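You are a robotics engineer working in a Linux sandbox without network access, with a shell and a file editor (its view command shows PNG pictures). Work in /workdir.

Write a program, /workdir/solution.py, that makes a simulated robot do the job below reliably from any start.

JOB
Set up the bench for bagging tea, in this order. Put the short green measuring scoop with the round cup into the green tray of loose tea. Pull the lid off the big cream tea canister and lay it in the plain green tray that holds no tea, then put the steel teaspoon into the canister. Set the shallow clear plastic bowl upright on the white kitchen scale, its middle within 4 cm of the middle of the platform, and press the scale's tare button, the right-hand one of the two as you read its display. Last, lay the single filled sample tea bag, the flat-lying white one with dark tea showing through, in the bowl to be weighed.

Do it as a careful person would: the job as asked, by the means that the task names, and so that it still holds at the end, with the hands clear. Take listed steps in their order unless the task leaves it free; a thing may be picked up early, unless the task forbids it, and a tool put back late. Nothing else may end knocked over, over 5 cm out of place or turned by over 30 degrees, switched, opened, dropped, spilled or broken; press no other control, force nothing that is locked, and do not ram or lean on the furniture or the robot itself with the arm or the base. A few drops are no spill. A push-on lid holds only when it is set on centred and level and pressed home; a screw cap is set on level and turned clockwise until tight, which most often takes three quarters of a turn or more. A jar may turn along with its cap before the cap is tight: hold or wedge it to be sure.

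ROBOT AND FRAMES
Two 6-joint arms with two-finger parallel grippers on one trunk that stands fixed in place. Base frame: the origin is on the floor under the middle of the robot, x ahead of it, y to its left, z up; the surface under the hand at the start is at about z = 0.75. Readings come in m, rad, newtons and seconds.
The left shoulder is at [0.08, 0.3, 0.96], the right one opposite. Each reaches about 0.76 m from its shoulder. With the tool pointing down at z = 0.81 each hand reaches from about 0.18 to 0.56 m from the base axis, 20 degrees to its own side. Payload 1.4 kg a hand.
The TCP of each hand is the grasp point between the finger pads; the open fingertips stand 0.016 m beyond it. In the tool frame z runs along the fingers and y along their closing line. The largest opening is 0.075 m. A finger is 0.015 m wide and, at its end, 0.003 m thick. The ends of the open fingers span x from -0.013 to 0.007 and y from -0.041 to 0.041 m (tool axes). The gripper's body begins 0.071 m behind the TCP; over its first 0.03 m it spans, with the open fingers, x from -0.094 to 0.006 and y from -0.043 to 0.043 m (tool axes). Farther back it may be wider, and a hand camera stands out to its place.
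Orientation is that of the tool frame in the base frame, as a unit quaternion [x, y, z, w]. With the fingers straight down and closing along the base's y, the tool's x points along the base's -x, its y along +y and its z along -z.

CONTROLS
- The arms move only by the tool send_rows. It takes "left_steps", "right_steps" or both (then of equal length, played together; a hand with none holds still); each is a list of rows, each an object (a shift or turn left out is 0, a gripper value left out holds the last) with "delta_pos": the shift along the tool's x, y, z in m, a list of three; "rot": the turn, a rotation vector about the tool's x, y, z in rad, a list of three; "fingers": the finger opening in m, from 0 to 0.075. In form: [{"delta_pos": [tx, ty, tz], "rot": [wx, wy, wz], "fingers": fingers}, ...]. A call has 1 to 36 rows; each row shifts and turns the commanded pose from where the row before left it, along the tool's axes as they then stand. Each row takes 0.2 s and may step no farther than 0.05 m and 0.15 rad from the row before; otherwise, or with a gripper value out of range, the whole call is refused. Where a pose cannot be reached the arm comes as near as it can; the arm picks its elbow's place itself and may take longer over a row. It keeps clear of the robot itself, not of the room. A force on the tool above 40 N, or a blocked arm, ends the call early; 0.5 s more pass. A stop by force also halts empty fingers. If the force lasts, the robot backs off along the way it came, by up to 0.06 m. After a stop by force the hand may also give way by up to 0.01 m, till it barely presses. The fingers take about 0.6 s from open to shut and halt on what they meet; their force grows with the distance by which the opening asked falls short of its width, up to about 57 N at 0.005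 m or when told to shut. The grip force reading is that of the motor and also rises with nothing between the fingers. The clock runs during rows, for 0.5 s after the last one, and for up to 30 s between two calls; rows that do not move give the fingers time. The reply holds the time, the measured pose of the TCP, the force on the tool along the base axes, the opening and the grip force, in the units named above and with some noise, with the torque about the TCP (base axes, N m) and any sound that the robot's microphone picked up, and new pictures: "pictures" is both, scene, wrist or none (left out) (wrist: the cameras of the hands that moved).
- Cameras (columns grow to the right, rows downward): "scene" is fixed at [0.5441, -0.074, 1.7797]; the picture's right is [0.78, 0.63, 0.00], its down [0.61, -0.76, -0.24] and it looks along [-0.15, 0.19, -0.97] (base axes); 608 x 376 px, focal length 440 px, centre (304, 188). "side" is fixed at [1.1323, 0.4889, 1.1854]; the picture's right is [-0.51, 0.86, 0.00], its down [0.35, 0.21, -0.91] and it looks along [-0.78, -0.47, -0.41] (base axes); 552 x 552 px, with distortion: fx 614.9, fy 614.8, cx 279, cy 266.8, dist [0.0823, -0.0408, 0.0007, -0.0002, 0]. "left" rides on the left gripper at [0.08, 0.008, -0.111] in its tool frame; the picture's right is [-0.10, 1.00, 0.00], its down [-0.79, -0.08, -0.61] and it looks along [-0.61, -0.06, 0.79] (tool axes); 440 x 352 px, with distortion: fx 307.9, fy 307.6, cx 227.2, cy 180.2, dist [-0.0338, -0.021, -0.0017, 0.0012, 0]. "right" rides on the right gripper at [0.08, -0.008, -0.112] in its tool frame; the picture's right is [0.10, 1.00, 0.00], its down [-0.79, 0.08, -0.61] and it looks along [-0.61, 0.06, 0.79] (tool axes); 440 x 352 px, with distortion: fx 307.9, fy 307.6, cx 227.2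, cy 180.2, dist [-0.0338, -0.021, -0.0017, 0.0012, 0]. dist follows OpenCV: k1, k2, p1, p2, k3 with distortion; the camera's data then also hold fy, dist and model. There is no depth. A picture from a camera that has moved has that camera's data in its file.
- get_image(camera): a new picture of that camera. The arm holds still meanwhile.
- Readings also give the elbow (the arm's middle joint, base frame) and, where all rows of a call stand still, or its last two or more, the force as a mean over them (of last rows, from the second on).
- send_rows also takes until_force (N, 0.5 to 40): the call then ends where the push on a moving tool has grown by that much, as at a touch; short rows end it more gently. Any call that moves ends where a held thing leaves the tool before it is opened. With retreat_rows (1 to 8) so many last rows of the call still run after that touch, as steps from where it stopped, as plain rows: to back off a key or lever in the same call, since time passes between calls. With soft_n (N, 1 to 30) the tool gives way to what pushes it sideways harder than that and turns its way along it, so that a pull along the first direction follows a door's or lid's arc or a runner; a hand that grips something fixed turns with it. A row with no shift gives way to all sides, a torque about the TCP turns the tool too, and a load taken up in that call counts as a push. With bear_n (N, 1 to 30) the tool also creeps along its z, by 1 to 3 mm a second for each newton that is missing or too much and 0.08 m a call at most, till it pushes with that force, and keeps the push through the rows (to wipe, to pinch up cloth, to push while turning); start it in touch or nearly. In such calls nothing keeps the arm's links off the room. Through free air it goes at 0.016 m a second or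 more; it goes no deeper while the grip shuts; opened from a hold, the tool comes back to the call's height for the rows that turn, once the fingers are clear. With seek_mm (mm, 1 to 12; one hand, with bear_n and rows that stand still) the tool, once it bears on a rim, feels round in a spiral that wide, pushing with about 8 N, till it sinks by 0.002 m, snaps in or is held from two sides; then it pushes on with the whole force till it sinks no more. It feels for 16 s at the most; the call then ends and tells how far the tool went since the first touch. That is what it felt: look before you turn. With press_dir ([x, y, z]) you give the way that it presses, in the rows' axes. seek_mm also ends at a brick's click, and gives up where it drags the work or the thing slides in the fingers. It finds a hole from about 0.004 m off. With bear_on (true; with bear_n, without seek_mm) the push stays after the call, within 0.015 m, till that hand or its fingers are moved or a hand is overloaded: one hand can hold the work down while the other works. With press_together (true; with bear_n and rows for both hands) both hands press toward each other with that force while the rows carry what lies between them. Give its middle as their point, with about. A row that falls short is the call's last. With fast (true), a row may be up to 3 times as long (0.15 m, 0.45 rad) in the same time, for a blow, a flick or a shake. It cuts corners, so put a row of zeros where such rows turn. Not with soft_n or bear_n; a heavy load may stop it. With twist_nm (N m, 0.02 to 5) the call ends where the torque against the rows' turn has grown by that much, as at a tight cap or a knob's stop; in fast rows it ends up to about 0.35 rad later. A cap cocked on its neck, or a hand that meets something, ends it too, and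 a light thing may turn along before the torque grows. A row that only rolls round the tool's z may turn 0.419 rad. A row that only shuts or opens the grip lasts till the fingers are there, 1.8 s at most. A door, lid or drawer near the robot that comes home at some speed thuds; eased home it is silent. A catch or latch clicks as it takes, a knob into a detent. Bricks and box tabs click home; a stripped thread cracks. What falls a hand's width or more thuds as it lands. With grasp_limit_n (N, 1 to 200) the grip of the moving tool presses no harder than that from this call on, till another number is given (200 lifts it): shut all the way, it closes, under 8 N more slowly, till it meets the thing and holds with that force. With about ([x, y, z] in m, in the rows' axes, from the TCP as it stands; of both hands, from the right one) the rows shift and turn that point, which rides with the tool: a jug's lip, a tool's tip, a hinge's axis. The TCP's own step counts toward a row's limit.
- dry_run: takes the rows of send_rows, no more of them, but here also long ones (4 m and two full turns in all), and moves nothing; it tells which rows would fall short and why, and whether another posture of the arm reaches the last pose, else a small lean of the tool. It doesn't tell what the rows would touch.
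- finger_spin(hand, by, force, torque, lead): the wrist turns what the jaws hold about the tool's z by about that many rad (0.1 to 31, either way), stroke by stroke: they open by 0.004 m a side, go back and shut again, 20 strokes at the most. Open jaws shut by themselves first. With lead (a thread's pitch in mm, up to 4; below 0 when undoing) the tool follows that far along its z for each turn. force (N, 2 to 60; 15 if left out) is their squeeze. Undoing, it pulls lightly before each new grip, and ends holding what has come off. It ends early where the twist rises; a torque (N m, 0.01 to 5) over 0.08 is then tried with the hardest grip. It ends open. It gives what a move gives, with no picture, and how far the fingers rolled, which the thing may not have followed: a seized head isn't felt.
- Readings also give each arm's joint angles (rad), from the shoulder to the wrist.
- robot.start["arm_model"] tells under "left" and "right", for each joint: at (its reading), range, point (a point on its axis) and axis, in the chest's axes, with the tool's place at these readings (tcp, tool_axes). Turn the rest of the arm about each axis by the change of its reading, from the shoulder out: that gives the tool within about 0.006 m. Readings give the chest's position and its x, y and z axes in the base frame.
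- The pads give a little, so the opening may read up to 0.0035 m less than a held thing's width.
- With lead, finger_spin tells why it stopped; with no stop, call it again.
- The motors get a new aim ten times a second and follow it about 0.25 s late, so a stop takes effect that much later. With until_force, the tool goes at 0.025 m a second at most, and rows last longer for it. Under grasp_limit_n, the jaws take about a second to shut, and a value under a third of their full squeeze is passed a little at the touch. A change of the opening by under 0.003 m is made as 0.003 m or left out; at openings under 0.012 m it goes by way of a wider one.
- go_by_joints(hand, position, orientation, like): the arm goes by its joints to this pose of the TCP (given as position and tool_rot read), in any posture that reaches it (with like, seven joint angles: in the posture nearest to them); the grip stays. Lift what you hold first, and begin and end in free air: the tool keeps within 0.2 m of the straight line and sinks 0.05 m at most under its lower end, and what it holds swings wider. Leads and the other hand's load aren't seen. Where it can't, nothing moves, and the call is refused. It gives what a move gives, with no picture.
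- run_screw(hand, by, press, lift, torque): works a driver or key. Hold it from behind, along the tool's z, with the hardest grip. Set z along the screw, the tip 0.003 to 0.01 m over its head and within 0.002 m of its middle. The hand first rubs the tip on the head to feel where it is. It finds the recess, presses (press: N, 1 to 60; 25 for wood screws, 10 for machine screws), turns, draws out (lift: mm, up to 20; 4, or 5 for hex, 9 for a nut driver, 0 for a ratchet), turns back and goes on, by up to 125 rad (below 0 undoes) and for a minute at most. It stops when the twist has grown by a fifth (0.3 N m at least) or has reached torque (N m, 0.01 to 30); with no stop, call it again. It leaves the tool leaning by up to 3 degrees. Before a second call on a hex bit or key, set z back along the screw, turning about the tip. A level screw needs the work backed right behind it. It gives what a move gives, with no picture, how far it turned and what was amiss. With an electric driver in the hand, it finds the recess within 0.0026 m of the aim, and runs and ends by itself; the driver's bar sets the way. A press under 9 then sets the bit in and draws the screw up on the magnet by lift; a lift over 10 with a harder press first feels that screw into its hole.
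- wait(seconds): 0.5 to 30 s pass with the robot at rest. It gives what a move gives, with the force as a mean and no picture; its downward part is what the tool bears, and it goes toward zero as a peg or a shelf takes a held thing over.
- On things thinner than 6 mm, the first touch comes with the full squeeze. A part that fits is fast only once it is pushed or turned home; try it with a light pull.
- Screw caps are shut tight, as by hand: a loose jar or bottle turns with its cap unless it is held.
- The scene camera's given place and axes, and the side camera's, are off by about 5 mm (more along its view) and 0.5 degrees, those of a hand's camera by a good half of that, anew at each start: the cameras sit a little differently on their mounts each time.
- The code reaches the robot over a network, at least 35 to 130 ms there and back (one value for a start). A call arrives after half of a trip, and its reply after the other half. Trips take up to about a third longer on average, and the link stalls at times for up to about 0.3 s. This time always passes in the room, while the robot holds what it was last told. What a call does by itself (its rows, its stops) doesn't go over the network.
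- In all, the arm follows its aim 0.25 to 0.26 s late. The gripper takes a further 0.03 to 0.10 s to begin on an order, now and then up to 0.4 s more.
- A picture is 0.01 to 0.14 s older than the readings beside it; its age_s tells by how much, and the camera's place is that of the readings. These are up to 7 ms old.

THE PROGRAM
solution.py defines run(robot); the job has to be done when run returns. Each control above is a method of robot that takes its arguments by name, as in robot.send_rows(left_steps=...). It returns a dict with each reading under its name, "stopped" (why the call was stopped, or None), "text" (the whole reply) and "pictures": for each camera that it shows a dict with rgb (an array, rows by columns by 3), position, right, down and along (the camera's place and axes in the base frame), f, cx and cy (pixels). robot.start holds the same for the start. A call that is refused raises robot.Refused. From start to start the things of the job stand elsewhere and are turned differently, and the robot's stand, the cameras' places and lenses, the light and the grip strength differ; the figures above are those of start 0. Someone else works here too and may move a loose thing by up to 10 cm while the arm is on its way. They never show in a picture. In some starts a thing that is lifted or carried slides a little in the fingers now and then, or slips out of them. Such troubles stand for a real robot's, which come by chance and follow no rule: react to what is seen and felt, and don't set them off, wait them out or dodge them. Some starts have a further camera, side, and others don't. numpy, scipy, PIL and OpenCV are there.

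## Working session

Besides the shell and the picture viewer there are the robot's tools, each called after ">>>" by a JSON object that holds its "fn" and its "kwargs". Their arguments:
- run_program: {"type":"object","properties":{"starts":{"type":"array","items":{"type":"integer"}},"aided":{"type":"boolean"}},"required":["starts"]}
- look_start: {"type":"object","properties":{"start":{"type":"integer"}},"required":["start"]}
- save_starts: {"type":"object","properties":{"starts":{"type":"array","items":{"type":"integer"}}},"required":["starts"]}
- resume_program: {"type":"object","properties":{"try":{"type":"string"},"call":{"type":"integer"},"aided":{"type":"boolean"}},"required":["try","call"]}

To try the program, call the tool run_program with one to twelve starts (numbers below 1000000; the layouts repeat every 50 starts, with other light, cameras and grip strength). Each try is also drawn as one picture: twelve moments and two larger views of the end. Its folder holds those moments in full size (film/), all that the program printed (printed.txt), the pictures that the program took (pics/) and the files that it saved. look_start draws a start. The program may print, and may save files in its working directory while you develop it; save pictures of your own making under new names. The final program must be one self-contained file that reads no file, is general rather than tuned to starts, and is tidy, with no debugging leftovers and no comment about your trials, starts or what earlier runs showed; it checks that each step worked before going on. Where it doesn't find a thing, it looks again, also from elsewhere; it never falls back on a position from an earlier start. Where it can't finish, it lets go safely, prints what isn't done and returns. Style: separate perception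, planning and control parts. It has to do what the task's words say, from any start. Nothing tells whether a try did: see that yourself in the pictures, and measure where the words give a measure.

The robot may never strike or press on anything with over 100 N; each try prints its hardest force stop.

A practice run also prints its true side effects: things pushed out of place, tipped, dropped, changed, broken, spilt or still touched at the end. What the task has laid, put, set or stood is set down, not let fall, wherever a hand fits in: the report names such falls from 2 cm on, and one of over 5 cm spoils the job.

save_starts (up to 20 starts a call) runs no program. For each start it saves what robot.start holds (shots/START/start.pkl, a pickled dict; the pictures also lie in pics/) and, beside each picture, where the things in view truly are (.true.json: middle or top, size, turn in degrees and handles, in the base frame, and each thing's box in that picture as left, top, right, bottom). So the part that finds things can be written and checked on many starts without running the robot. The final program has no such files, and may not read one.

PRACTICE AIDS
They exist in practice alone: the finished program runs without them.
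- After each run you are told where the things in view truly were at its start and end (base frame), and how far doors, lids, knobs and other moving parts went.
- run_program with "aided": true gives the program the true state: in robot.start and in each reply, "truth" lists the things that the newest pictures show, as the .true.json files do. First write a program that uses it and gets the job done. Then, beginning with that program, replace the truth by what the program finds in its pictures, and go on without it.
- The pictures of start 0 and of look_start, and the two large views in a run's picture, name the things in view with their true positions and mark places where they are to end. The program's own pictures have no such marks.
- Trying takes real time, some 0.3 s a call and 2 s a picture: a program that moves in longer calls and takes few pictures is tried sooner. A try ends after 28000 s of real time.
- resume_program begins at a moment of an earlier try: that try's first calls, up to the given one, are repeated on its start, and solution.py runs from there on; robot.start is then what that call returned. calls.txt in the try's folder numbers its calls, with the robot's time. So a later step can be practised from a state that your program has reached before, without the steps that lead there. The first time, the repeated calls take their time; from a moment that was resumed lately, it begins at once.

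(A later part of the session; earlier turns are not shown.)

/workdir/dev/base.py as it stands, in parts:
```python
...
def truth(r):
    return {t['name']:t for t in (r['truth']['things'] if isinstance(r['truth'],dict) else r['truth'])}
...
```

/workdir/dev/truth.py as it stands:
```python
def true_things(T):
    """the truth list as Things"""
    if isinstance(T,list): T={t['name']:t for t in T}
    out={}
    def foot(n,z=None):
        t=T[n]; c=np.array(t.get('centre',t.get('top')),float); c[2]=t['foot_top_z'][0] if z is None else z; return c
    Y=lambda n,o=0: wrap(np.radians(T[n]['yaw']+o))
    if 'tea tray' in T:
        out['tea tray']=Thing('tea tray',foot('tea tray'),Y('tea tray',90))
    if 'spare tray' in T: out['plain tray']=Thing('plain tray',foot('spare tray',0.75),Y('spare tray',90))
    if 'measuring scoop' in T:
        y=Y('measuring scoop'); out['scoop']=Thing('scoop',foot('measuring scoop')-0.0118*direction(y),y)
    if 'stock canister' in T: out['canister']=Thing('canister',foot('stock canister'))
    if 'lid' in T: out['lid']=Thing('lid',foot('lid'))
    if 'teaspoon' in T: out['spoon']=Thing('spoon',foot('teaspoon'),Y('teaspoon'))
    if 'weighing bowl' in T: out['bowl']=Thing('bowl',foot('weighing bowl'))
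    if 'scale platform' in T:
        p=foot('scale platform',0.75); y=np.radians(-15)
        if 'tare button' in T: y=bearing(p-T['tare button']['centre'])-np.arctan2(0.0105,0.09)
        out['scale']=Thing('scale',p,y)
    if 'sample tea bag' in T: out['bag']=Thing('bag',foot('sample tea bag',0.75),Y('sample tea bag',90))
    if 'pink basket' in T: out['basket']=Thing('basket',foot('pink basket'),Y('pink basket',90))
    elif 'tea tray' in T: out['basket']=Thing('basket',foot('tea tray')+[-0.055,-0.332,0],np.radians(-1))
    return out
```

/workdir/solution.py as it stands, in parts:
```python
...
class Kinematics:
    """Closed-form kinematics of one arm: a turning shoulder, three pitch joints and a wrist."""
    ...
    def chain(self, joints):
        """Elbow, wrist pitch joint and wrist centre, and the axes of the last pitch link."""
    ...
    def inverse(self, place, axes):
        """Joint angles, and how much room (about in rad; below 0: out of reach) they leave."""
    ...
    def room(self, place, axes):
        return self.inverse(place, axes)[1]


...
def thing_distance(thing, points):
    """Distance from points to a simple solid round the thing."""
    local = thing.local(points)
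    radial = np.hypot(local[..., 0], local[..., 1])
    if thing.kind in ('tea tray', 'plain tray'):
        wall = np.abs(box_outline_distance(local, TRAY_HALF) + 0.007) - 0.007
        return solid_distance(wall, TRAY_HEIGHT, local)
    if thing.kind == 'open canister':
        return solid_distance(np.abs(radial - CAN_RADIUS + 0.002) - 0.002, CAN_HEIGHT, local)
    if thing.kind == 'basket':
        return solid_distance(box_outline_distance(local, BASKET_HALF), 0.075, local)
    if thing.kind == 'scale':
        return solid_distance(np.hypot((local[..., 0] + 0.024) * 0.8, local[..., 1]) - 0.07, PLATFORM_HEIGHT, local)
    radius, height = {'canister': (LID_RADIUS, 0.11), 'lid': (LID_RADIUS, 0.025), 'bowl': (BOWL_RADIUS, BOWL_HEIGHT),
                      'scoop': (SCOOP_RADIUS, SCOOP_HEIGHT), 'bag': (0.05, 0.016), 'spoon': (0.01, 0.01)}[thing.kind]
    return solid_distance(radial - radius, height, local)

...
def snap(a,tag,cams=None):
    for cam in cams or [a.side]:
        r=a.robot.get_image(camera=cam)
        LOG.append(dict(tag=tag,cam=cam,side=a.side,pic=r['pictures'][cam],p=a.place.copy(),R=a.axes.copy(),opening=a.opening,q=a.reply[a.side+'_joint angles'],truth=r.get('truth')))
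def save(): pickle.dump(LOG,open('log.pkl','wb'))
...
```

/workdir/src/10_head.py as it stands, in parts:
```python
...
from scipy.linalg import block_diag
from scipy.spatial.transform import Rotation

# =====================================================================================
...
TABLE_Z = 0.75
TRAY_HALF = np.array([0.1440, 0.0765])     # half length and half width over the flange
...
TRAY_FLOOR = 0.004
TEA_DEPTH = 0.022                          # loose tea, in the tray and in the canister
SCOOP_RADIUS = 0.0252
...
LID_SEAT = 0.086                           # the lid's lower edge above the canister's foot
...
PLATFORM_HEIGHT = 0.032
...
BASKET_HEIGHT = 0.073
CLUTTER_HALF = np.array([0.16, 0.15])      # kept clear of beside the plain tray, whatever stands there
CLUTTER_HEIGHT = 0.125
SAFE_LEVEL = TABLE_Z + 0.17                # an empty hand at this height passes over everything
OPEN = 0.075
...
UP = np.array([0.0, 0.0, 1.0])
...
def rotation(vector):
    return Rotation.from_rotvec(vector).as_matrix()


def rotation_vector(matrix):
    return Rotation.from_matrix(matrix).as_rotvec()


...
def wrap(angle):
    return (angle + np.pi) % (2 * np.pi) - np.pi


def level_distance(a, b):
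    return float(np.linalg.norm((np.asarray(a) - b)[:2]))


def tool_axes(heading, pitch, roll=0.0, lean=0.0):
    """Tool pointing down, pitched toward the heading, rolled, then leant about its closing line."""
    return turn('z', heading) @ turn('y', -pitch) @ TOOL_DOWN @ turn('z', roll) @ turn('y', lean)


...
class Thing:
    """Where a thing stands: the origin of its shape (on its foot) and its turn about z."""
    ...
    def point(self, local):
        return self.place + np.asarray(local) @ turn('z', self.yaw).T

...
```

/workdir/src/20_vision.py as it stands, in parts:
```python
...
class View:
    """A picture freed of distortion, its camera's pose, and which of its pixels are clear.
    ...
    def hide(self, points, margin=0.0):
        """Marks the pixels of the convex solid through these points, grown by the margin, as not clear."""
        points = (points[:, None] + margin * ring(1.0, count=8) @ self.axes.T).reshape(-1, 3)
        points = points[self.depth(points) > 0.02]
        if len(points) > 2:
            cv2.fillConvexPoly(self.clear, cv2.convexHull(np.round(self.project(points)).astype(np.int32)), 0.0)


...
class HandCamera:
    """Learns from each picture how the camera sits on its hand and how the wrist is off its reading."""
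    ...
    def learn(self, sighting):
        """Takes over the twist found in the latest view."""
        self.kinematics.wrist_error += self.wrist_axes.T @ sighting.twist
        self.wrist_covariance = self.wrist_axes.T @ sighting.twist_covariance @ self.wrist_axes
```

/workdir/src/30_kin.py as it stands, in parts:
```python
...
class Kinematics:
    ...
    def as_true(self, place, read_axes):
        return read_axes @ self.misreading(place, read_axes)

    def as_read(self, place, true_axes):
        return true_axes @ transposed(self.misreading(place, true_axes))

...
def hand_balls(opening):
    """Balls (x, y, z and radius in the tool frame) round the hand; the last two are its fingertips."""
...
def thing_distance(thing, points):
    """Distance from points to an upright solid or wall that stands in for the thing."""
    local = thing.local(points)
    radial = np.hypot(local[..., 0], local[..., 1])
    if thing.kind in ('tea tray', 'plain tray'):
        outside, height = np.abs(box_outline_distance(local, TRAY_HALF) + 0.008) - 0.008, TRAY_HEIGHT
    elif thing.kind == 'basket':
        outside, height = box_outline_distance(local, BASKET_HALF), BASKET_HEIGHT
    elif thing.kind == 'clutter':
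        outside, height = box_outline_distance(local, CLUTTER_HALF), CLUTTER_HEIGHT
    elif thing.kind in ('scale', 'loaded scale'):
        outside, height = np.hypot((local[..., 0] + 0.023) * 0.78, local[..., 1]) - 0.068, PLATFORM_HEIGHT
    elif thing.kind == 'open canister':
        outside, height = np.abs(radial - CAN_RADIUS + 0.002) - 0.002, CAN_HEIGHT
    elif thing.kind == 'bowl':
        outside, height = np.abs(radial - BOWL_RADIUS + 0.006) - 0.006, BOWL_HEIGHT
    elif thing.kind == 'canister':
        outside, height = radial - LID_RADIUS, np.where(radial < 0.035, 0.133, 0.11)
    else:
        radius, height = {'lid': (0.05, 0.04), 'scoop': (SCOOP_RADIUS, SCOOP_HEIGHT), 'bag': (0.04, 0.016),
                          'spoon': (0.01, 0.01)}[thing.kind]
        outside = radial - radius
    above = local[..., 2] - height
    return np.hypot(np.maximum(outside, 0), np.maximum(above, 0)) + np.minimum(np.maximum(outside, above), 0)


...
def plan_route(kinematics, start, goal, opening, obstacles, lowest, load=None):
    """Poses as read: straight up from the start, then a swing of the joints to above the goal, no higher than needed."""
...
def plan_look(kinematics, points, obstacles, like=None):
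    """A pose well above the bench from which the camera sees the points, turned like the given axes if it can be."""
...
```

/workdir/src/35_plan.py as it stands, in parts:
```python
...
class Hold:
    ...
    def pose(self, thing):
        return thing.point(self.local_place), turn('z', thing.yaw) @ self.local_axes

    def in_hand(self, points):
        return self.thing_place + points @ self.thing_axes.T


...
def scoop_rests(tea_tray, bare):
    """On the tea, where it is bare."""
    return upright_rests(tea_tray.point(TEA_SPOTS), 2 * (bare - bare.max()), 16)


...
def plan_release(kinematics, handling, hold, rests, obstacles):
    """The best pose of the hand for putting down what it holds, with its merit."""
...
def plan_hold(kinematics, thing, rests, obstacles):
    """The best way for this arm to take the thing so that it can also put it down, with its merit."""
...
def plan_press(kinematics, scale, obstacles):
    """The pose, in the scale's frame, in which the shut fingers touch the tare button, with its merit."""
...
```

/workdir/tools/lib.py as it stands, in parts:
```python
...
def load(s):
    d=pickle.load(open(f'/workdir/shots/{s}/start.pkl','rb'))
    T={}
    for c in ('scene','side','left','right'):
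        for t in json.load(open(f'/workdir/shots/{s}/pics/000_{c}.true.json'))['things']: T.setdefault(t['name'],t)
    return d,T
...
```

View /workdir/view/a.png

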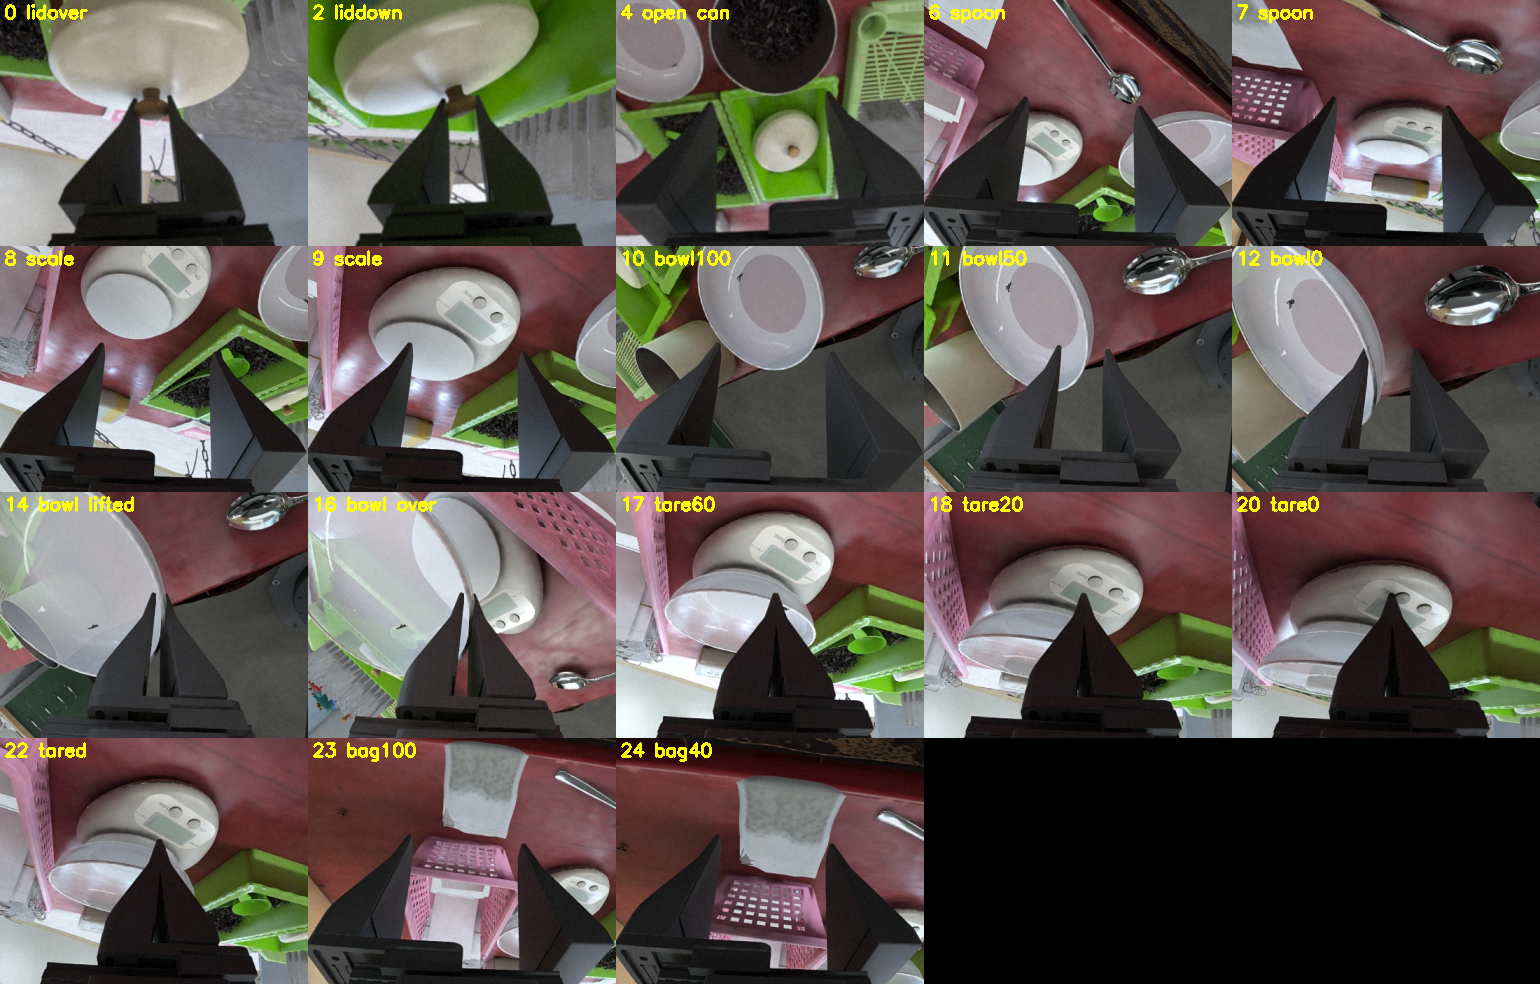

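```bash
cd /workdir && cat > src/40_control.py <<'EOF'


# =====================================================================================
# Control
# =====================================================================================

class Interrupted(Exception):
    """A step went otherwise than planned and has to be begun afresh."""


class Arm:
    """Moves one arm. It keeps the pose last commanded, since the soft joints trail it.

    Axes given to its moves are the true ones; the aim and the routes are kept as read.
    """

    MAX_ROWS = 36
    MAX_LEAD = 0.022      # how far the command may run ahead of the hand while it settles
    STILL = {'delta_pos': [0.0, 0.0, 0.0]}

    def __init__(self, robot, side):
        self.robot, self.side = robot, side
        self.kinematics = Kinematics(robot.start['arm_model'][side], np.array(robot.start['chest position']))
        self.camera = HandCamera(self.kinematics)
        self.load = None      # points round what the hand holds, in the tool frame
        self.read(robot.start)
        self.aim_place, self.aim_axes = self.place, self.read_axes

    @property
    def axes(self):
        return self.kinematics.as_true(self.place, self.read_axes)

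    def read(self, reply):
        self.reply = reply
        self.place = np.array(reply[f'{self.side}_position'])
        self.read_axes = Rotation.from_quat(reply[f'{self.side}_tool_rot']).as_matrix()
        self.opening = reply[f'{self.side}_opening']
        self.force = np.array(reply.get(f'{self.side}_mean force', reply[f'{self.side}_contact_force']))

    def send(self, rows, **options):
        for first in range(0, len(rows), self.MAX_ROWS):
            self.read(self.robot.send_rows(**{f'{self.side}_steps': rows[first:first + self.MAX_ROWS]}, **options))
            if self.reply['stopped']:
                self.aim_place, self.aim_axes = self.place, self.read_axes
                raise Interrupted(f'the {self.side} arm was stopped: {self.reply["stopped"]}')

    def follow(self, places, read_axes, pace, rest=0):
        """Commands a move through these poses, by no more than the pace in a row."""
        places, turns = np.r_[self.aim_place[None], places], Rotation.from_matrix(np.r_[self.aim_axes[None], read_axes])
        efforts = np.maximum(np.linalg.norm(np.diff(places, axis=0), axis=1) / pace, (turns[:-1].inv() * turns[1:]).magnitude() / 0.12)
        marks = np.r_[0, np.cumsum(efforts + 1e-6)]
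        at = np.linspace(0, marks[-1], int(marks[-1]) + 2)[1:]
        rows = []
        for place, axes in zip(np.transpose([np.interp(at, marks, column) for column in places.T]), Slerp(marks, turns)(at).as_matrix()):
            rows.append({'delta_pos': ((place - self.aim_place) @ self.aim_axes).tolist(),
                         'rot': rotation_vector(self.aim_axes.T @ axes).tolist()})
            self.aim_place, self.aim_axes = place, axes
        self.send(rows + [self.STILL] * rest)

    def shift(self, vector, pace=0.02, rest=0):
        self.follow([self.aim_place + vector], [self.aim_axes], pace, rest)

    def reach(self, place, axes, tolerance=0.0015, tries=4, pace=0.02):
        """Moves straight until the hand itself, and not just the command, is at this pose."""
        read_axes = self.kinematics.as_read(place, axes)
        for _ in range(tries):
            miss, twist = place - self.place, rotation_vector(read_axes @ self.read_axes.T)
            if np.linalg.norm(miss) < tolerance and np.linalg.norm(twist) < 0.02:
                break
            lead, swing = self.aim_place - self.place, rotation_vector(self.aim_axes @ self.read_axes.T)
            self.follow([place + limited(lead, self.MAX_LEAD)], [rotation(limited(swing, 0.06)) @ read_axes], pace)

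    def travel(self, place, axes, obstacles, lowest=SAFE_LEVEL):
        """Rises, swings over the obstacles and comes down to about this pose."""
        goal = (place, self.kinematics.as_read(place, axes))
        places, read_axes = plan_route(self.kinematics, (self.place, self.read_axes), goal, self.opening, obstacles, lowest, self.load)
        pace = 0.045 if self.load is None else 0.028
        if places[0, 2] > self.place[2] + 0.002:
            self.reach(places[0], self.axes, 0.008, 2, pace)
        self.follow(places, read_axes, pace)
        if places[-1, 2] > place[2] + 0.002:
            self.follow([place], [goal[1]], 0.025)

    def lower(self, place, axes, deeper):
        """Comes down in small steps until something bears the hand, or to that much below this place."""
        self.reach(place + 0.012 * UP, axes, 0.002, 3, 0.012)
        behind = 0.0
        while self.place[2] > place[2] - deeper and behind < 0.005:
            before = self.place[2]
            self.shift(np.r_[0.6 * (place - self.place)[:2] * (behind < 0.002), -0.004])
            behind = 0.0 if before - self.place[2] > 0.003 else behind + 0.004 - (before - self.place[2])

    def grip(self, opening, force=200):
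        self.send([{'fingers': opening}], grasp_limit_n=force)

    def look(self):
        """A view from the hand's camera, without what the hand holds."""
        self.send([self.STILL], pictures='wrist')
        view = self.camera.view(self.reply['pictures'][self.side], self.place, self.read_axes, self.opening)
        if self.load is not None:
            view.hide(self.place + self.load @ self.axes.T, 0.006)
        return view

    def hide_in(self, view):
        """Marks what the arm and its load cover in another camera's view."""
        elbow, pitch_joint, centre, _ = self.kinematics.chain(self.kinematics.inverse(self.place, self.read_axes)[0])
        for ends, radius in (((self.kinematics.base, elbow), 0.06), ((elbow, pitch_joint), 0.055), ((pitch_joint, centre), 0.07)):
            view.hide(np.array(ends), radius)
        view.hide(self.place + hand_balls(self.opening)[:, :3] @ self.axes.T, 0.025)
        if self.load is not None:
            view.hide(self.place + self.load @ self.axes.T, 0.015)
EOF
python3 - <<'EOF'
import re
p='/workdir/src/10_head.py'; s=open(p).read()
s=s.replace("from scipy.spatial.transform import Rotation\n","from scipy.spatial.transform import Rotation, Slerp\n")
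s=s.replace('''def level_distance(a, b):''','''def limited(vector, length):
    return vector * min(1.0, length / max(np.linalg.norm(vector), 1e-9))


def level_distance(a, b):''')
open(p,'w').write(s)
EOF
cat > src/50_job.py <<'EOF'


# =====================================================================================
# The job
# =====================================================================================

PARKING = {'left': (np.array([0.22, 0.50, 1.0]), tool_axes(np.radians(50), np.radians(5))),
           'right': (np.array([0.24, -0.34, 1.0]), tool_axes(np.radians(-10), np.radians(5)))}
BENCH_MIDDLE, BENCH_SPAN = np.array([0.56, 0.0, TABLE_Z]), (0.28, 0.5)
LOOKOUTS = [np.array([x, y, TABLE_Z]) for x in (0.40, 0.60) for y in (-0.28, -0.09, 0.10, 0.29)]


class Bench:
    """Keeps track of where the things are, with the scene camera and the cameras on the hands."""

    def __init__(self, robot, arms):
        self.robot, self.arms = robot, arms
        self.things = {}
        self.overhead = {}    # where the scene camera last saw each thing

    def obstacles(self, *left_out):
        things = [thing for kind, thing in self.things.items() if kind not in left_out]
        if 'plain tray' in self.things:
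            tray = self.things['plain tray']
            beside = [tray.point([0, side * (TRAY_HALF[1] + 0.025 + CLUTTER_HALF[1]), 0]) for side in (-1, 1)]
            things.append(Thing('clutter', max(beside, key=lambda place: place[1]), tray.yaw))
        return things

    def change(self, kind, new_kind):
        """The same thing now looks different."""
        for known in (self.things, self.overhead):
            if kind in known:
                thing = known.pop(kind)
                known[new_kind] = Thing(new_kind, thing.place, thing.yaw)

    def forget(self, kind):
        self.things.pop(kind, None)
        self.overhead.pop(kind, None)

    def scene_view(self):
        view = View(self.robot.get_image(camera='scene')['pictures']['scene'])
        for arm in self.arms:
            arm.hide_in(view)
        return view

    def survey(self, kinds):
        """Looks over the whole bench from above."""
        view = self.scene_view()
        for kind in kinds:
            sighting = sight(view, Thing(kind, BENCH_MIDDLE + TRAY_FLOOR * UP * (kind == 'scoop')), BENCH_SPAN)
            if sighting:
                self.things[kind] = self.overhead[kind] = sighting.thing

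    def measure(self, arm, guess, span=0.12, trusted=True):
        """Looks for a thing with the hand's camera from where the hand is."""
        sighting = sight(arm.look(), guess, span, trusted)
        if sighting:
            arm.camera.learn(sighting)
            self.things[guess.kind] = sighting.thing
        return sighting and sighting.thing

    def inspect(self, arm, guess, like=None):
        """Takes the hand's camera to where it sees a thing well, and measures the thing."""
        points = guess.point(np.concatenate([outline.points for outline in LOOKS[guess.kind].outlines])[::4])
        arm.travel(*plan_look(arm.kinematics, points, self.obstacles(), like), self.obstacles())
        return self.measure(arm, guess)


class Job:
    def __init__(self, robot):
        self.arms = [Arm(robot, 'left'), Arm(robot, 'right')]
        self.bench = Bench(robot, self.arms)

    def park(self, *arms):
        for arm in arms:
            if np.linalg.norm(arm.place - PARKING[arm.side][0]) > 0.04:
                arm.travel(*PARKING[arm.side], self.bench.obstacles(), PARKING[arm.side][0][2])

    def make_way_for(self, arm):
        self.park(*(other for other in self.arms if other is not arm))

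    def find(self, arm, kind, like=None):
        thing = self.bench.inspect(arm, self.bench.things[kind], like)
        if not thing:
            self.park(arm)
            self.bench.survey([kind])
            thing = self.bench.inspect(arm, self.bench.things[kind])
        if not thing:
            raise Interrupted(f'the {kind} was not found')
        return thing

    def transfer(self, kind, target_kind, rests_on):
        bench = self.bench
        handling = HANDLING['lid' if kind == 'canister' else kind]

        def piece(thing):
            return Thing('lid', thing.place + LID_SEAT * UP) if kind == 'canister' else thing

        def plan(arm):
            return plan_hold(arm.kinematics, piece(bench.things[kind]), rests_on(bench.things[target_kind]), bench.obstacles(kind))

        value, hold, arm = max(((*plan(arm), arm) for arm in self.arms), key=lambda choice: choice[0])
        if hold is None:
            raise Interrupted(f'no hand can take the {kind}')
        self.make_way_for(arm)
        self.find(arm, target_kind)
        thing = self.find(arm, kind, hold.pose(piece(bench.things[kind]))[1])
        arm.grip(handling.opening)
        for _ in range(3):
            value, hold = plan(arm)
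            if hold is None:
                raise Interrupted(f'the {arm.side} hand cannot take the {kind}')
            place, axes = hold.pose(piece(thing))
            note('hold', kind, arm, value, place, axes)
            arm.travel(place + handling.hover * UP, axes, bench.obstacles(), place[2])
            arm.reach(place + handling.hover * UP, axes, 0.003, 2)
            before, thing = thing, bench.measure(arm, thing)
            if not thing:
                raise Interrupted(f'the {kind} was lost from sight')
            if level_distance(before.place, thing.place) < 0.012:
                break
        if not LOOKS[kind].period:
            thing.yaw = before.yaw
        place, axes = hold.pose(piece(thing))
        arm.reach(place + min(handling.hover, 0.03) * UP, axes)
        if kind in ('spoon', 'bag'):
            arm.lower(place, axes, 0.006)
        else:
            arm.reach(place, axes, pace=0.012)
        note('at', kind, arm, value, place, axes)
        arm.grip(0.0, handling.squeeze)
        note('shut', kind, arm, value, place, axes)
        if not handling.widths[0] < arm.opening < handling.widths[1]:
            arm.grip(handling.opening)
            raise Interrupted(f'the fingers missed the {kind}')
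        arm.load = hold.in_hand(handling.body)
        arm.reach(arm.place + 0.03 * UP, arm.axes, 0.008, 2, 0.008)
        note('lifted', kind, arm, value, place, axes)
        if kind == 'canister':
            bench.change('canister', 'open canister')
        else:
            bench.forget(kind)
        value, place, axes = plan_release(arm.kinematics, handling, hold, rests_on(bench.things[target_kind]), bench.obstacles())
        note('release', kind, arm, value, place, axes)
        arm.travel(place + {'spoon': 0.10, 'scoop': 0.06, 'canister': 0.07}.get(kind, 0.05) * UP, axes, bench.obstacles(), place[2])
        note('over', kind, arm, value, place, axes)
        arm.reach(place + 0.04 * UP, axes, 0.003, 2)
        arm.lower(place, axes, 0.008)
        note('down', kind, arm, value, place, axes)
        arm.grip(handling.opening)
        arm.load = None
        note('open', kind, arm, value, place, axes)
        arm.reach(arm.place + 0.07 * UP, arm.axes, 0.01, 1)
        note('left', kind, arm, value, place, axes)
        return arm

    def put_scoop(self):
        def rests(tray):
            return scoop_rests(tray, 1.0 * (np.linalg.norm(tray.point(TEA_SPOTS)[:, :2], axis=1) < np.linalg.norm(tray.place[:2])))
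        arm = self.transfer('scoop', 'tea tray', rests)
        self.bench.inspect(arm, self.bench.things['tea tray'])

    def lay_lid(self):
        arm = self.transfer('canister', 'plain tray', lid_rests)
        self.bench.inspect(arm, self.bench.things['plain tray'])

    def put_spoon(self):
        arm = self.transfer('spoon', 'open canister', spoon_rests)
        self.bench.inspect(arm, self.bench.things['open canister'])

    def set_bowl(self):
        arm = self.transfer('bowl', 'scale', bowl_rests)
        self.bench.change('scale', 'loaded scale')
        self.bench.things['bowl'] = Thing('bowl', self.bench.things['loaded scale'].point([0.01, 0, PLATFORM_HEIGHT]))
        self.bench.inspect(arm, self.bench.things['bowl'])

    def tare(self):
        bench = self.bench
        arm = self.arms[1]
        self.make_way_for(arm)
        scale = bench.things['loaded scale']
        value, hold = plan_press(arm.kinematics, scale, bench.obstacles('loaded scale'))
        scale = self.find(arm, 'loaded scale', hold.pose(scale)[1])
        arm.grip(0.0)
        place, axes = hold.pose(scale)
        arm.travel(place + 0.05 * UP, axes, bench.obstacles(), place[2])
        for height in (0.05, 0.02, 0.008):
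            arm.reach(place + height * UP, axes)
            scale = bench.measure(arm, scale, 0.02) or scale
            place, axes = hold.pose(scale)
        arm.lower(place, axes, 0.008)
        note('touch', 'tare', arm, value, place, axes)
        for _ in range(6):
            arm.shift(-0.005 * UP, rest=2)
            note('press', 'tare', arm, value, place, axes)
        arm.shift(0.08 * UP)
        note('left', 'tare', arm, value, place, axes)
        arm.grip(OPEN)

    def lay_bag(self):
        arm = self.transfer('bag', 'bowl', bag_rests)
        self.bench.inspect(arm, self.bench.things['bowl'])

    def do(self):
        self.park(*self.arms)
        self.bench.survey(['tea tray', 'plain tray', 'scoop', 'canister', 'spoon', 'bowl', 'scale', 'bag', 'basket'])
        for step in (self.put_scoop, self.lay_lid, self.put_spoon, self.set_bowl, self.tare, self.lay_bag):
            for _ in range(2):
                try:
                    step()
                    break
                except Interrupted as trouble:
                    print(trouble)
        self.park(*self.arms)


def run(robot):
    Job(robot).do()
EOF
cat > dev/harness.py <<'EOF'

# ---------------- development harness ----------------
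import builtins, pickle, traceback, time
np.set_printoptions(precision=1,suppress=True,linewidth=220)
_out=open('out.txt','w'); LOG=[]; TRUTH={}; STATE={'n':0,'clock':0}
def dprint(*a): builtins.print(f"[{STATE['n']}|{STATE['clock']:.0f}s]",*a,file=_out,flush=True)
def print(*a): builtins.print(*a); dprint('PRINT',*a)
def mm(v): return np.round(np.asarray(v)*1000).astype(int)
class Spy:
    def __init__(s,r): s.r=r; s.start=r.start; s.Refused=r.Refused; s.seen(r.start)
    def seen(s,rep):
        for t in rep.get('truth') or []: TRUTH[t['name']]=t
        STATE['clock']=rep.get('clock',STATE['clock'])
        txt=rep.get('text','')
        for l in txt.split('\n'):
            if 'sound' in l.lower() or 'heard' in l.lower(): dprint('SOUND',l)
        if rep.get('stopped'): dprint('STOPPED',rep['stopped'])
        STATE['last']=rep
        return rep
    def __getattr__(s,n):
        def call(**k):
            STATE['n']+=1
            return s.seen(getattr(s.r,n)(**k))
        return call
TNAME={'scoop':'measuring scoop','canister':'lid','lid':'lid','spoon':'teaspoon','bowl':'weighing bowl','bag':'sample tea bag','tare':'tare button'}
def tstr(kind):
    t=TRUTH.get(TNAME.get(kind))
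    return '' if not t else f"T{mm(t.get('centre',t.get('top')))} yaw{t.get('yaw',0):.0f} tilt{t.get('tilt',0)} z{mm(t['foot_top_z']) if 'foot_top_z' in t else ''}"
def desc(k,p,A):
    q=k.inverse(p,A)[0]; return 'pit%.0f lat%.0f roll%.0f rm%.2f'%(np.degrees(np.pi-q[1:4].sum()),np.degrees(q[4]-np.pi/2),np.degrees(q[5]),k.room(p,A))
def snap(a,tag,cam=None):
    cam=cam or a.side; r=a.robot.get_image(camera=cam)
    LOG.append(dict(tag=tag,cam=cam,side=a.side,pic=r['pictures'][cam],p=a.place.copy(),R=a.read_axes.copy(),opening=a.opening,truth=r.get('truth'),eps=a.kinematics.wrist_error.copy(),mount=a.camera.mount.copy(),load=a.load))
SNAP=('at','shut','lifted','over','down','open','left','touch')
def note(tag,kind,arm,value,place,axes):
    if tag in('hold','release'): dprint(tag,kind,arm.side,'%.2f'%value,mm(place),desc(arm.kinematics,place,axes)); return
    if tag in SNAP: snap(arm,f'{kind} {tag}')
    dprint(' ',tag,kind,'err',mm(arm.place-place),'deg',np.degrees(rotation_vector(arm.axes@axes.T)),'lead',mm(arm.aim_place-arm.place),'f',arm.force,'open %.1f'%(arm.opening*1000),arm.reply[arm.side+'_gripper_force'],tstr(kind))
_look=Arm.look
def look(a):
    eps=a.kinematics.wrist_error.copy(); cov=a.camera.wrist_covariance.copy(); v=_look(a)
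    LOG.append(dict(tag='look',cam=a.side,side=a.side,pic=a.reply['pictures'][a.side],p=a.place.copy(),R=a.read_axes.copy(),opening=a.opening,truth=a.reply.get('truth'),eps=eps,cov=cov,mount=a.camera.mount.copy(),load=a.load))
    STATE['arm']=a
    return v
Arm.look=look
_scene=Bench.scene_view
def scene_view(b):
    v=_scene(b); r=STATE['last']; LOG.append(dict(tag='scene',cam='scene',pic=r['pictures']['scene'],truth=r.get('truth'),clear=np.packbits(v.clear>0.5))); STATE['arm']=None
    return v
Bench.scene_view=scene_view
_sight=sight
def sight(view,guess,span,trusted=False):
    L=LOOKS[guess.kind]; sure=L.sure; L.sure=-1; t0=time.process_time()
    try: g=_sight(view,guess,span,trusted)
    finally: L.sure=sure
    try: W=true_things(TRUTH)
    except Exception: W={}
    t=W.get({'open canister':'canister','loaded scale':'scale'}.get(guess.kind,guess.kind)); a=STATE.get('arm')
    LOG[-1].setdefault('sights',[]).append((guess.kind,guess.place,guess.yaw,span,trusted,g.thing.place.copy(),g.thing.yaw,g.twist,g.quality))
    LOG[-1]['tag']=f'{guess.kind} {g.quality:.2f}' if a else 'scene'
    dprint(f"   see#{len(LOG)-1} {a.side[0] if a else 'S'} {guess.kind} q{g.quality:.2f}{'' if g.quality>=sure else ' FAIL'}",mm(g.thing.place),'yaw%.0f'%np.degrees(g.thing.yaw),
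           *(('err',mm(g.thing.place-t.place),'%.0f'%np.degrees(wrap(2*(g.thing.yaw-t.yaw))/2) if L.period else '') if t else ()),*(('tw',np.degrees(g.twist)) if a else ()),'%.1fs'%(time.process_time()-t0))
    return g if g.quality>=sure else None
_run=run
def run(robot):
    try: _run(Spy(robot))
    except Exception: dprint(traceback.format_exc()); raise
    finally: pickle.dump(LOG,open('log.pkl','wb'))
EOF
cat > build.sh <<'EOF'
#!/bin/sh
cd /workdir
if [ "$1" = final ]; then cat src/*.py > solution.py; else cat src/*.py dev/truth.py dev/harness.py $1 > solution.py; fi
python3 -m py_compile solution.py
EOF
chmod +x build.sh && ./build.sh && python3 - <<'EOF'
import json
print(json.load(open('/workdir/shots/1/pics/000_scene.true.json'))['things'][:30])
EOF
```

```text
[{'name': 'measuring scoop', 'centre': [0.685, 0.278, 0.767], 'size': [0.074, 0.051, 0.025], 'yaw': -123.0, 'tilt': 0, 'foot_top_z': [0.754, 0.779], 'box': [327, 108, 343, 128]}, {'name': 'tea tray', 'centre': [0.702, 0.12, 0.78], 'size': [0.155, 0.289, 0.06], 'yaw': -88.0, 'tilt': 0, 'foot_top_z': [0.75, 0.81], 'box': [321, 103, 427, 192]}, {'name': 'stock canister', 'centre': [0.47, 0.27, 0.8], 'size': [0.116, 0.116, 0.1], 'yaw': -90.0, 'tilt': 0, 'foot_top_z': [0.75, 0.85], 'box': [263, 153, 301, 177]}, {'name': 'spare tray', 'top': [0.691, 0.286, 0.754], 'size': [0.11, 0.242], 'yaw': -87.0}, {'name': 'teaspoon', 'centre': [0.427, -0.067, 0.757], 'size': [0.14, 0.029, 0.014], 'yaw': 74.0, 'tilt': 0, 'foot_top_z': [0.75, 0.764], 'handles': [[0.422, -0.086, 0.757]], 'box': [329, 231, 351, 279]}, {'name': 'weighing bowl', 'centre': [0.47, 0.1, 0.769], 'size': [0.159, 0.159, 0.038], 'yaw': -90.0, 'tilt': 0, 'foot_top_z': [0.75, 0.788], 'box': [289, 172, 344, 224]}, {'name': 'scale platform', 'top': [0.629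, -0.064, 0.782], 'size': [0.1, 0.1], 'yaw': -90.0}, {'name': 'tare button', 'centre': [0.539, -0.051, 0.772], 'handles': [[0.539, -0.051, 0.774]], 'moves': 'slides', 'axis': [0.12, -0.03, -0.99], 'now': -0.0, 'shut_open': [0.0, 0.002]}, {'name': 'sample tea bag', 'centre': [0.44, -0.2, 0.757], 'size': [0.072, 0.016, 0.1], 'yaw': -90.0, 'tilt': 93, 'foot_top_z': [0.746, 0.768], 'box': [354, 269, 398, 314]}, {'name': 'lid', 'centre': [0.47, 0.27, 0.858], 'size': [0.122, 0.122, 0.044], 'yaw': -90.0, 'tilt': 0, 'foot_top_z': [0.836, 0.88], 'handles': [[0.47, 0.27, 0.875]], 'box': [259, 129, 302, 166]}, {'name': 'empty tea bag', 'centre': [0.567, -0.208, 0.754], 'corners': [[0.619, -0.243, 0.754], [0.615, -0.168, 0.755], [0.512, -0.173, 0.755], [0.515, -0.248, 0.754]], 'top_z': 0.755, 'box': [391, 265, 411, 288]}, {'name': 'empty tea bag', 'centre': [0.577, -0.206, 0.758], 'corners': [[0.626, -0.245, 0.759], [0.627, -0.17, 0.759], [0.523, -0.168, 0.757], [0.523, -0.243, 0.758]], 'top_z': 0.76, 'box': [392, 241, 438, 285]}, {'name': 'empty tea bag', 'centre': [0.576, -0.202, 0.756], 'corners': [[0.628, -0.237, 0.757], [0.624, -0.162, 0.757], [0.52, -0.167, 0.756], [0.524, -0.242, 0.756]], 'top_z': 0.758, 'box': [391, 240, 418, 280]}, {'name': 'empty tea bag', 'centre': [0.584, -0.212, 0.756], 'corners': [[0.635, -0.177, 0.756], [0.531, -0.173, 0.756], [0.529, -0.248, 0.756], [0.633, -0.252, 0.756]], 'top_z': 0.757}, {'name': 'empty tea bag', 'centre': [0.587, -0.216, 0.757], 'corners': [[0.642, -0.186, 0.759], [0.539, -0.172, 0.757], [0.529, -0.246, 0.757], [0.632, -0.26, 0.757]], 'top_z': 0.759, 'box': [412, 243, 443, 284]}, {'name': 'filled tea bag', 'centre': [0.603, 0.423, 0.825], 'size': [0.072, 0.016, 0.1], 'yaw': -89.0, 'tilt': 0, 'foot_top_z': [0.775, 0.875], 'box': [285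, 93, 295, 107]}]
```

>>> {"fn": "run_program", "kwargs": {"starts": [0], "aided": true}}

```text
start 0: the program ran to its end; ended at 236 s after 219 calls; force stops 0; side effects: none; picture: runs/008_start0/film.png
truly, at the start (base frame, m): measuring scoop middle [0.635, 0.278, 0.767], turned -123.0 degrees; tea tray middle [0.652, 0.12, 0.78], turned -88.0 degrees; stock canister middle [0.402, 0.269, 0.8], turned 165.0 degrees; spare tray top [0.641, 0.286, 0.754], turned -87.0 degrees; teaspoon middle [0.367, -0.069, 0.757], turned 89.0 degrees; weighing bowl middle [0.42, 0.1, 0.769], turned -90.0 degrees; scale platform top [0.579, -0.064, 0.782], turned -90.0 degrees; tare button middle [0.489, -0.051, 0.772], slid to -0.0 (shut 0.0, open 0.002); sample tea bag middle [0.39, -0.2, 0.757], turned -90.0 degrees; lid middle [0.402, 0.269, 0.858], turned 165.0 degrees; empty tea bag middle [0.517, -0.208, 0.754]; empty tea bag middle [0.527, -0.206, 0.758]; empty tea bag middle [0.526, -0.202, 0.756]; empty tea bag middle [0.537, -0.216, 0.757]; pink basket middle [0.597, -0.212, 0.786], turned -91.0 degrees; empty tea bag middle [0.616, -0.215, 0.797]
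truly, at the end (base frame, m): measuring scoop middle [0.606, 0.125, 0.784], turned -168.0 degrees; tea tray middle [0.652, 0.12, 0.78], turned -88.0 degrees; stock canister middle [0.392, 0.27, 0.8], turned 165.0 degrees; spare tray top [0.641, 0.29, 0.754], turned -86.0 degrees; teaspoon middle [0.367, -0.069, 0.757], turned 89.0 degrees; weighing bowl middle [0.584, -0.063, 0.801], turned -124.0 degrees; scale platform top [0.579, -0.064, 0.782], turned -90.0 degrees; tare button middle [0.489, -0.051, 0.772], slid to -0.0 (shut 0.0, open 0.002); sample tea bag middle [0.584, -0.067, 0.805]; filled tea bag middle [0.56, 0.5, 0.825], turned -89.0 degrees; filled tea bag middle [0.553, 0.423, 0.825], turned -89.0 degrees; filled tea bag middle [0.567, 0.574, 0.826], turned -89.0 degrees; filled tea bag middle [0.577, 0.499, 0.826], turned -91.0 degrees; filled tea bag middle [0.573, 0.424, 0.825], turned -90.0 degrees; empty tea bag middle [0.517, -0.227, 0.75]; filled tea bag middle [0.586, 0.574, 0.824], turned -90.0 degrees
truly, parts that move: tare button slides from 0 (shut) to 2 (open) mm: -0 at the start, -0 to 1.5 on the way, -0 at the end; power button slides from 0 (shut) to 2 (open) mm: -0 at the start, -0 to -0 on the way, -0 at the end
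the spoon was lost from sight
the spoon was lost from sight
```

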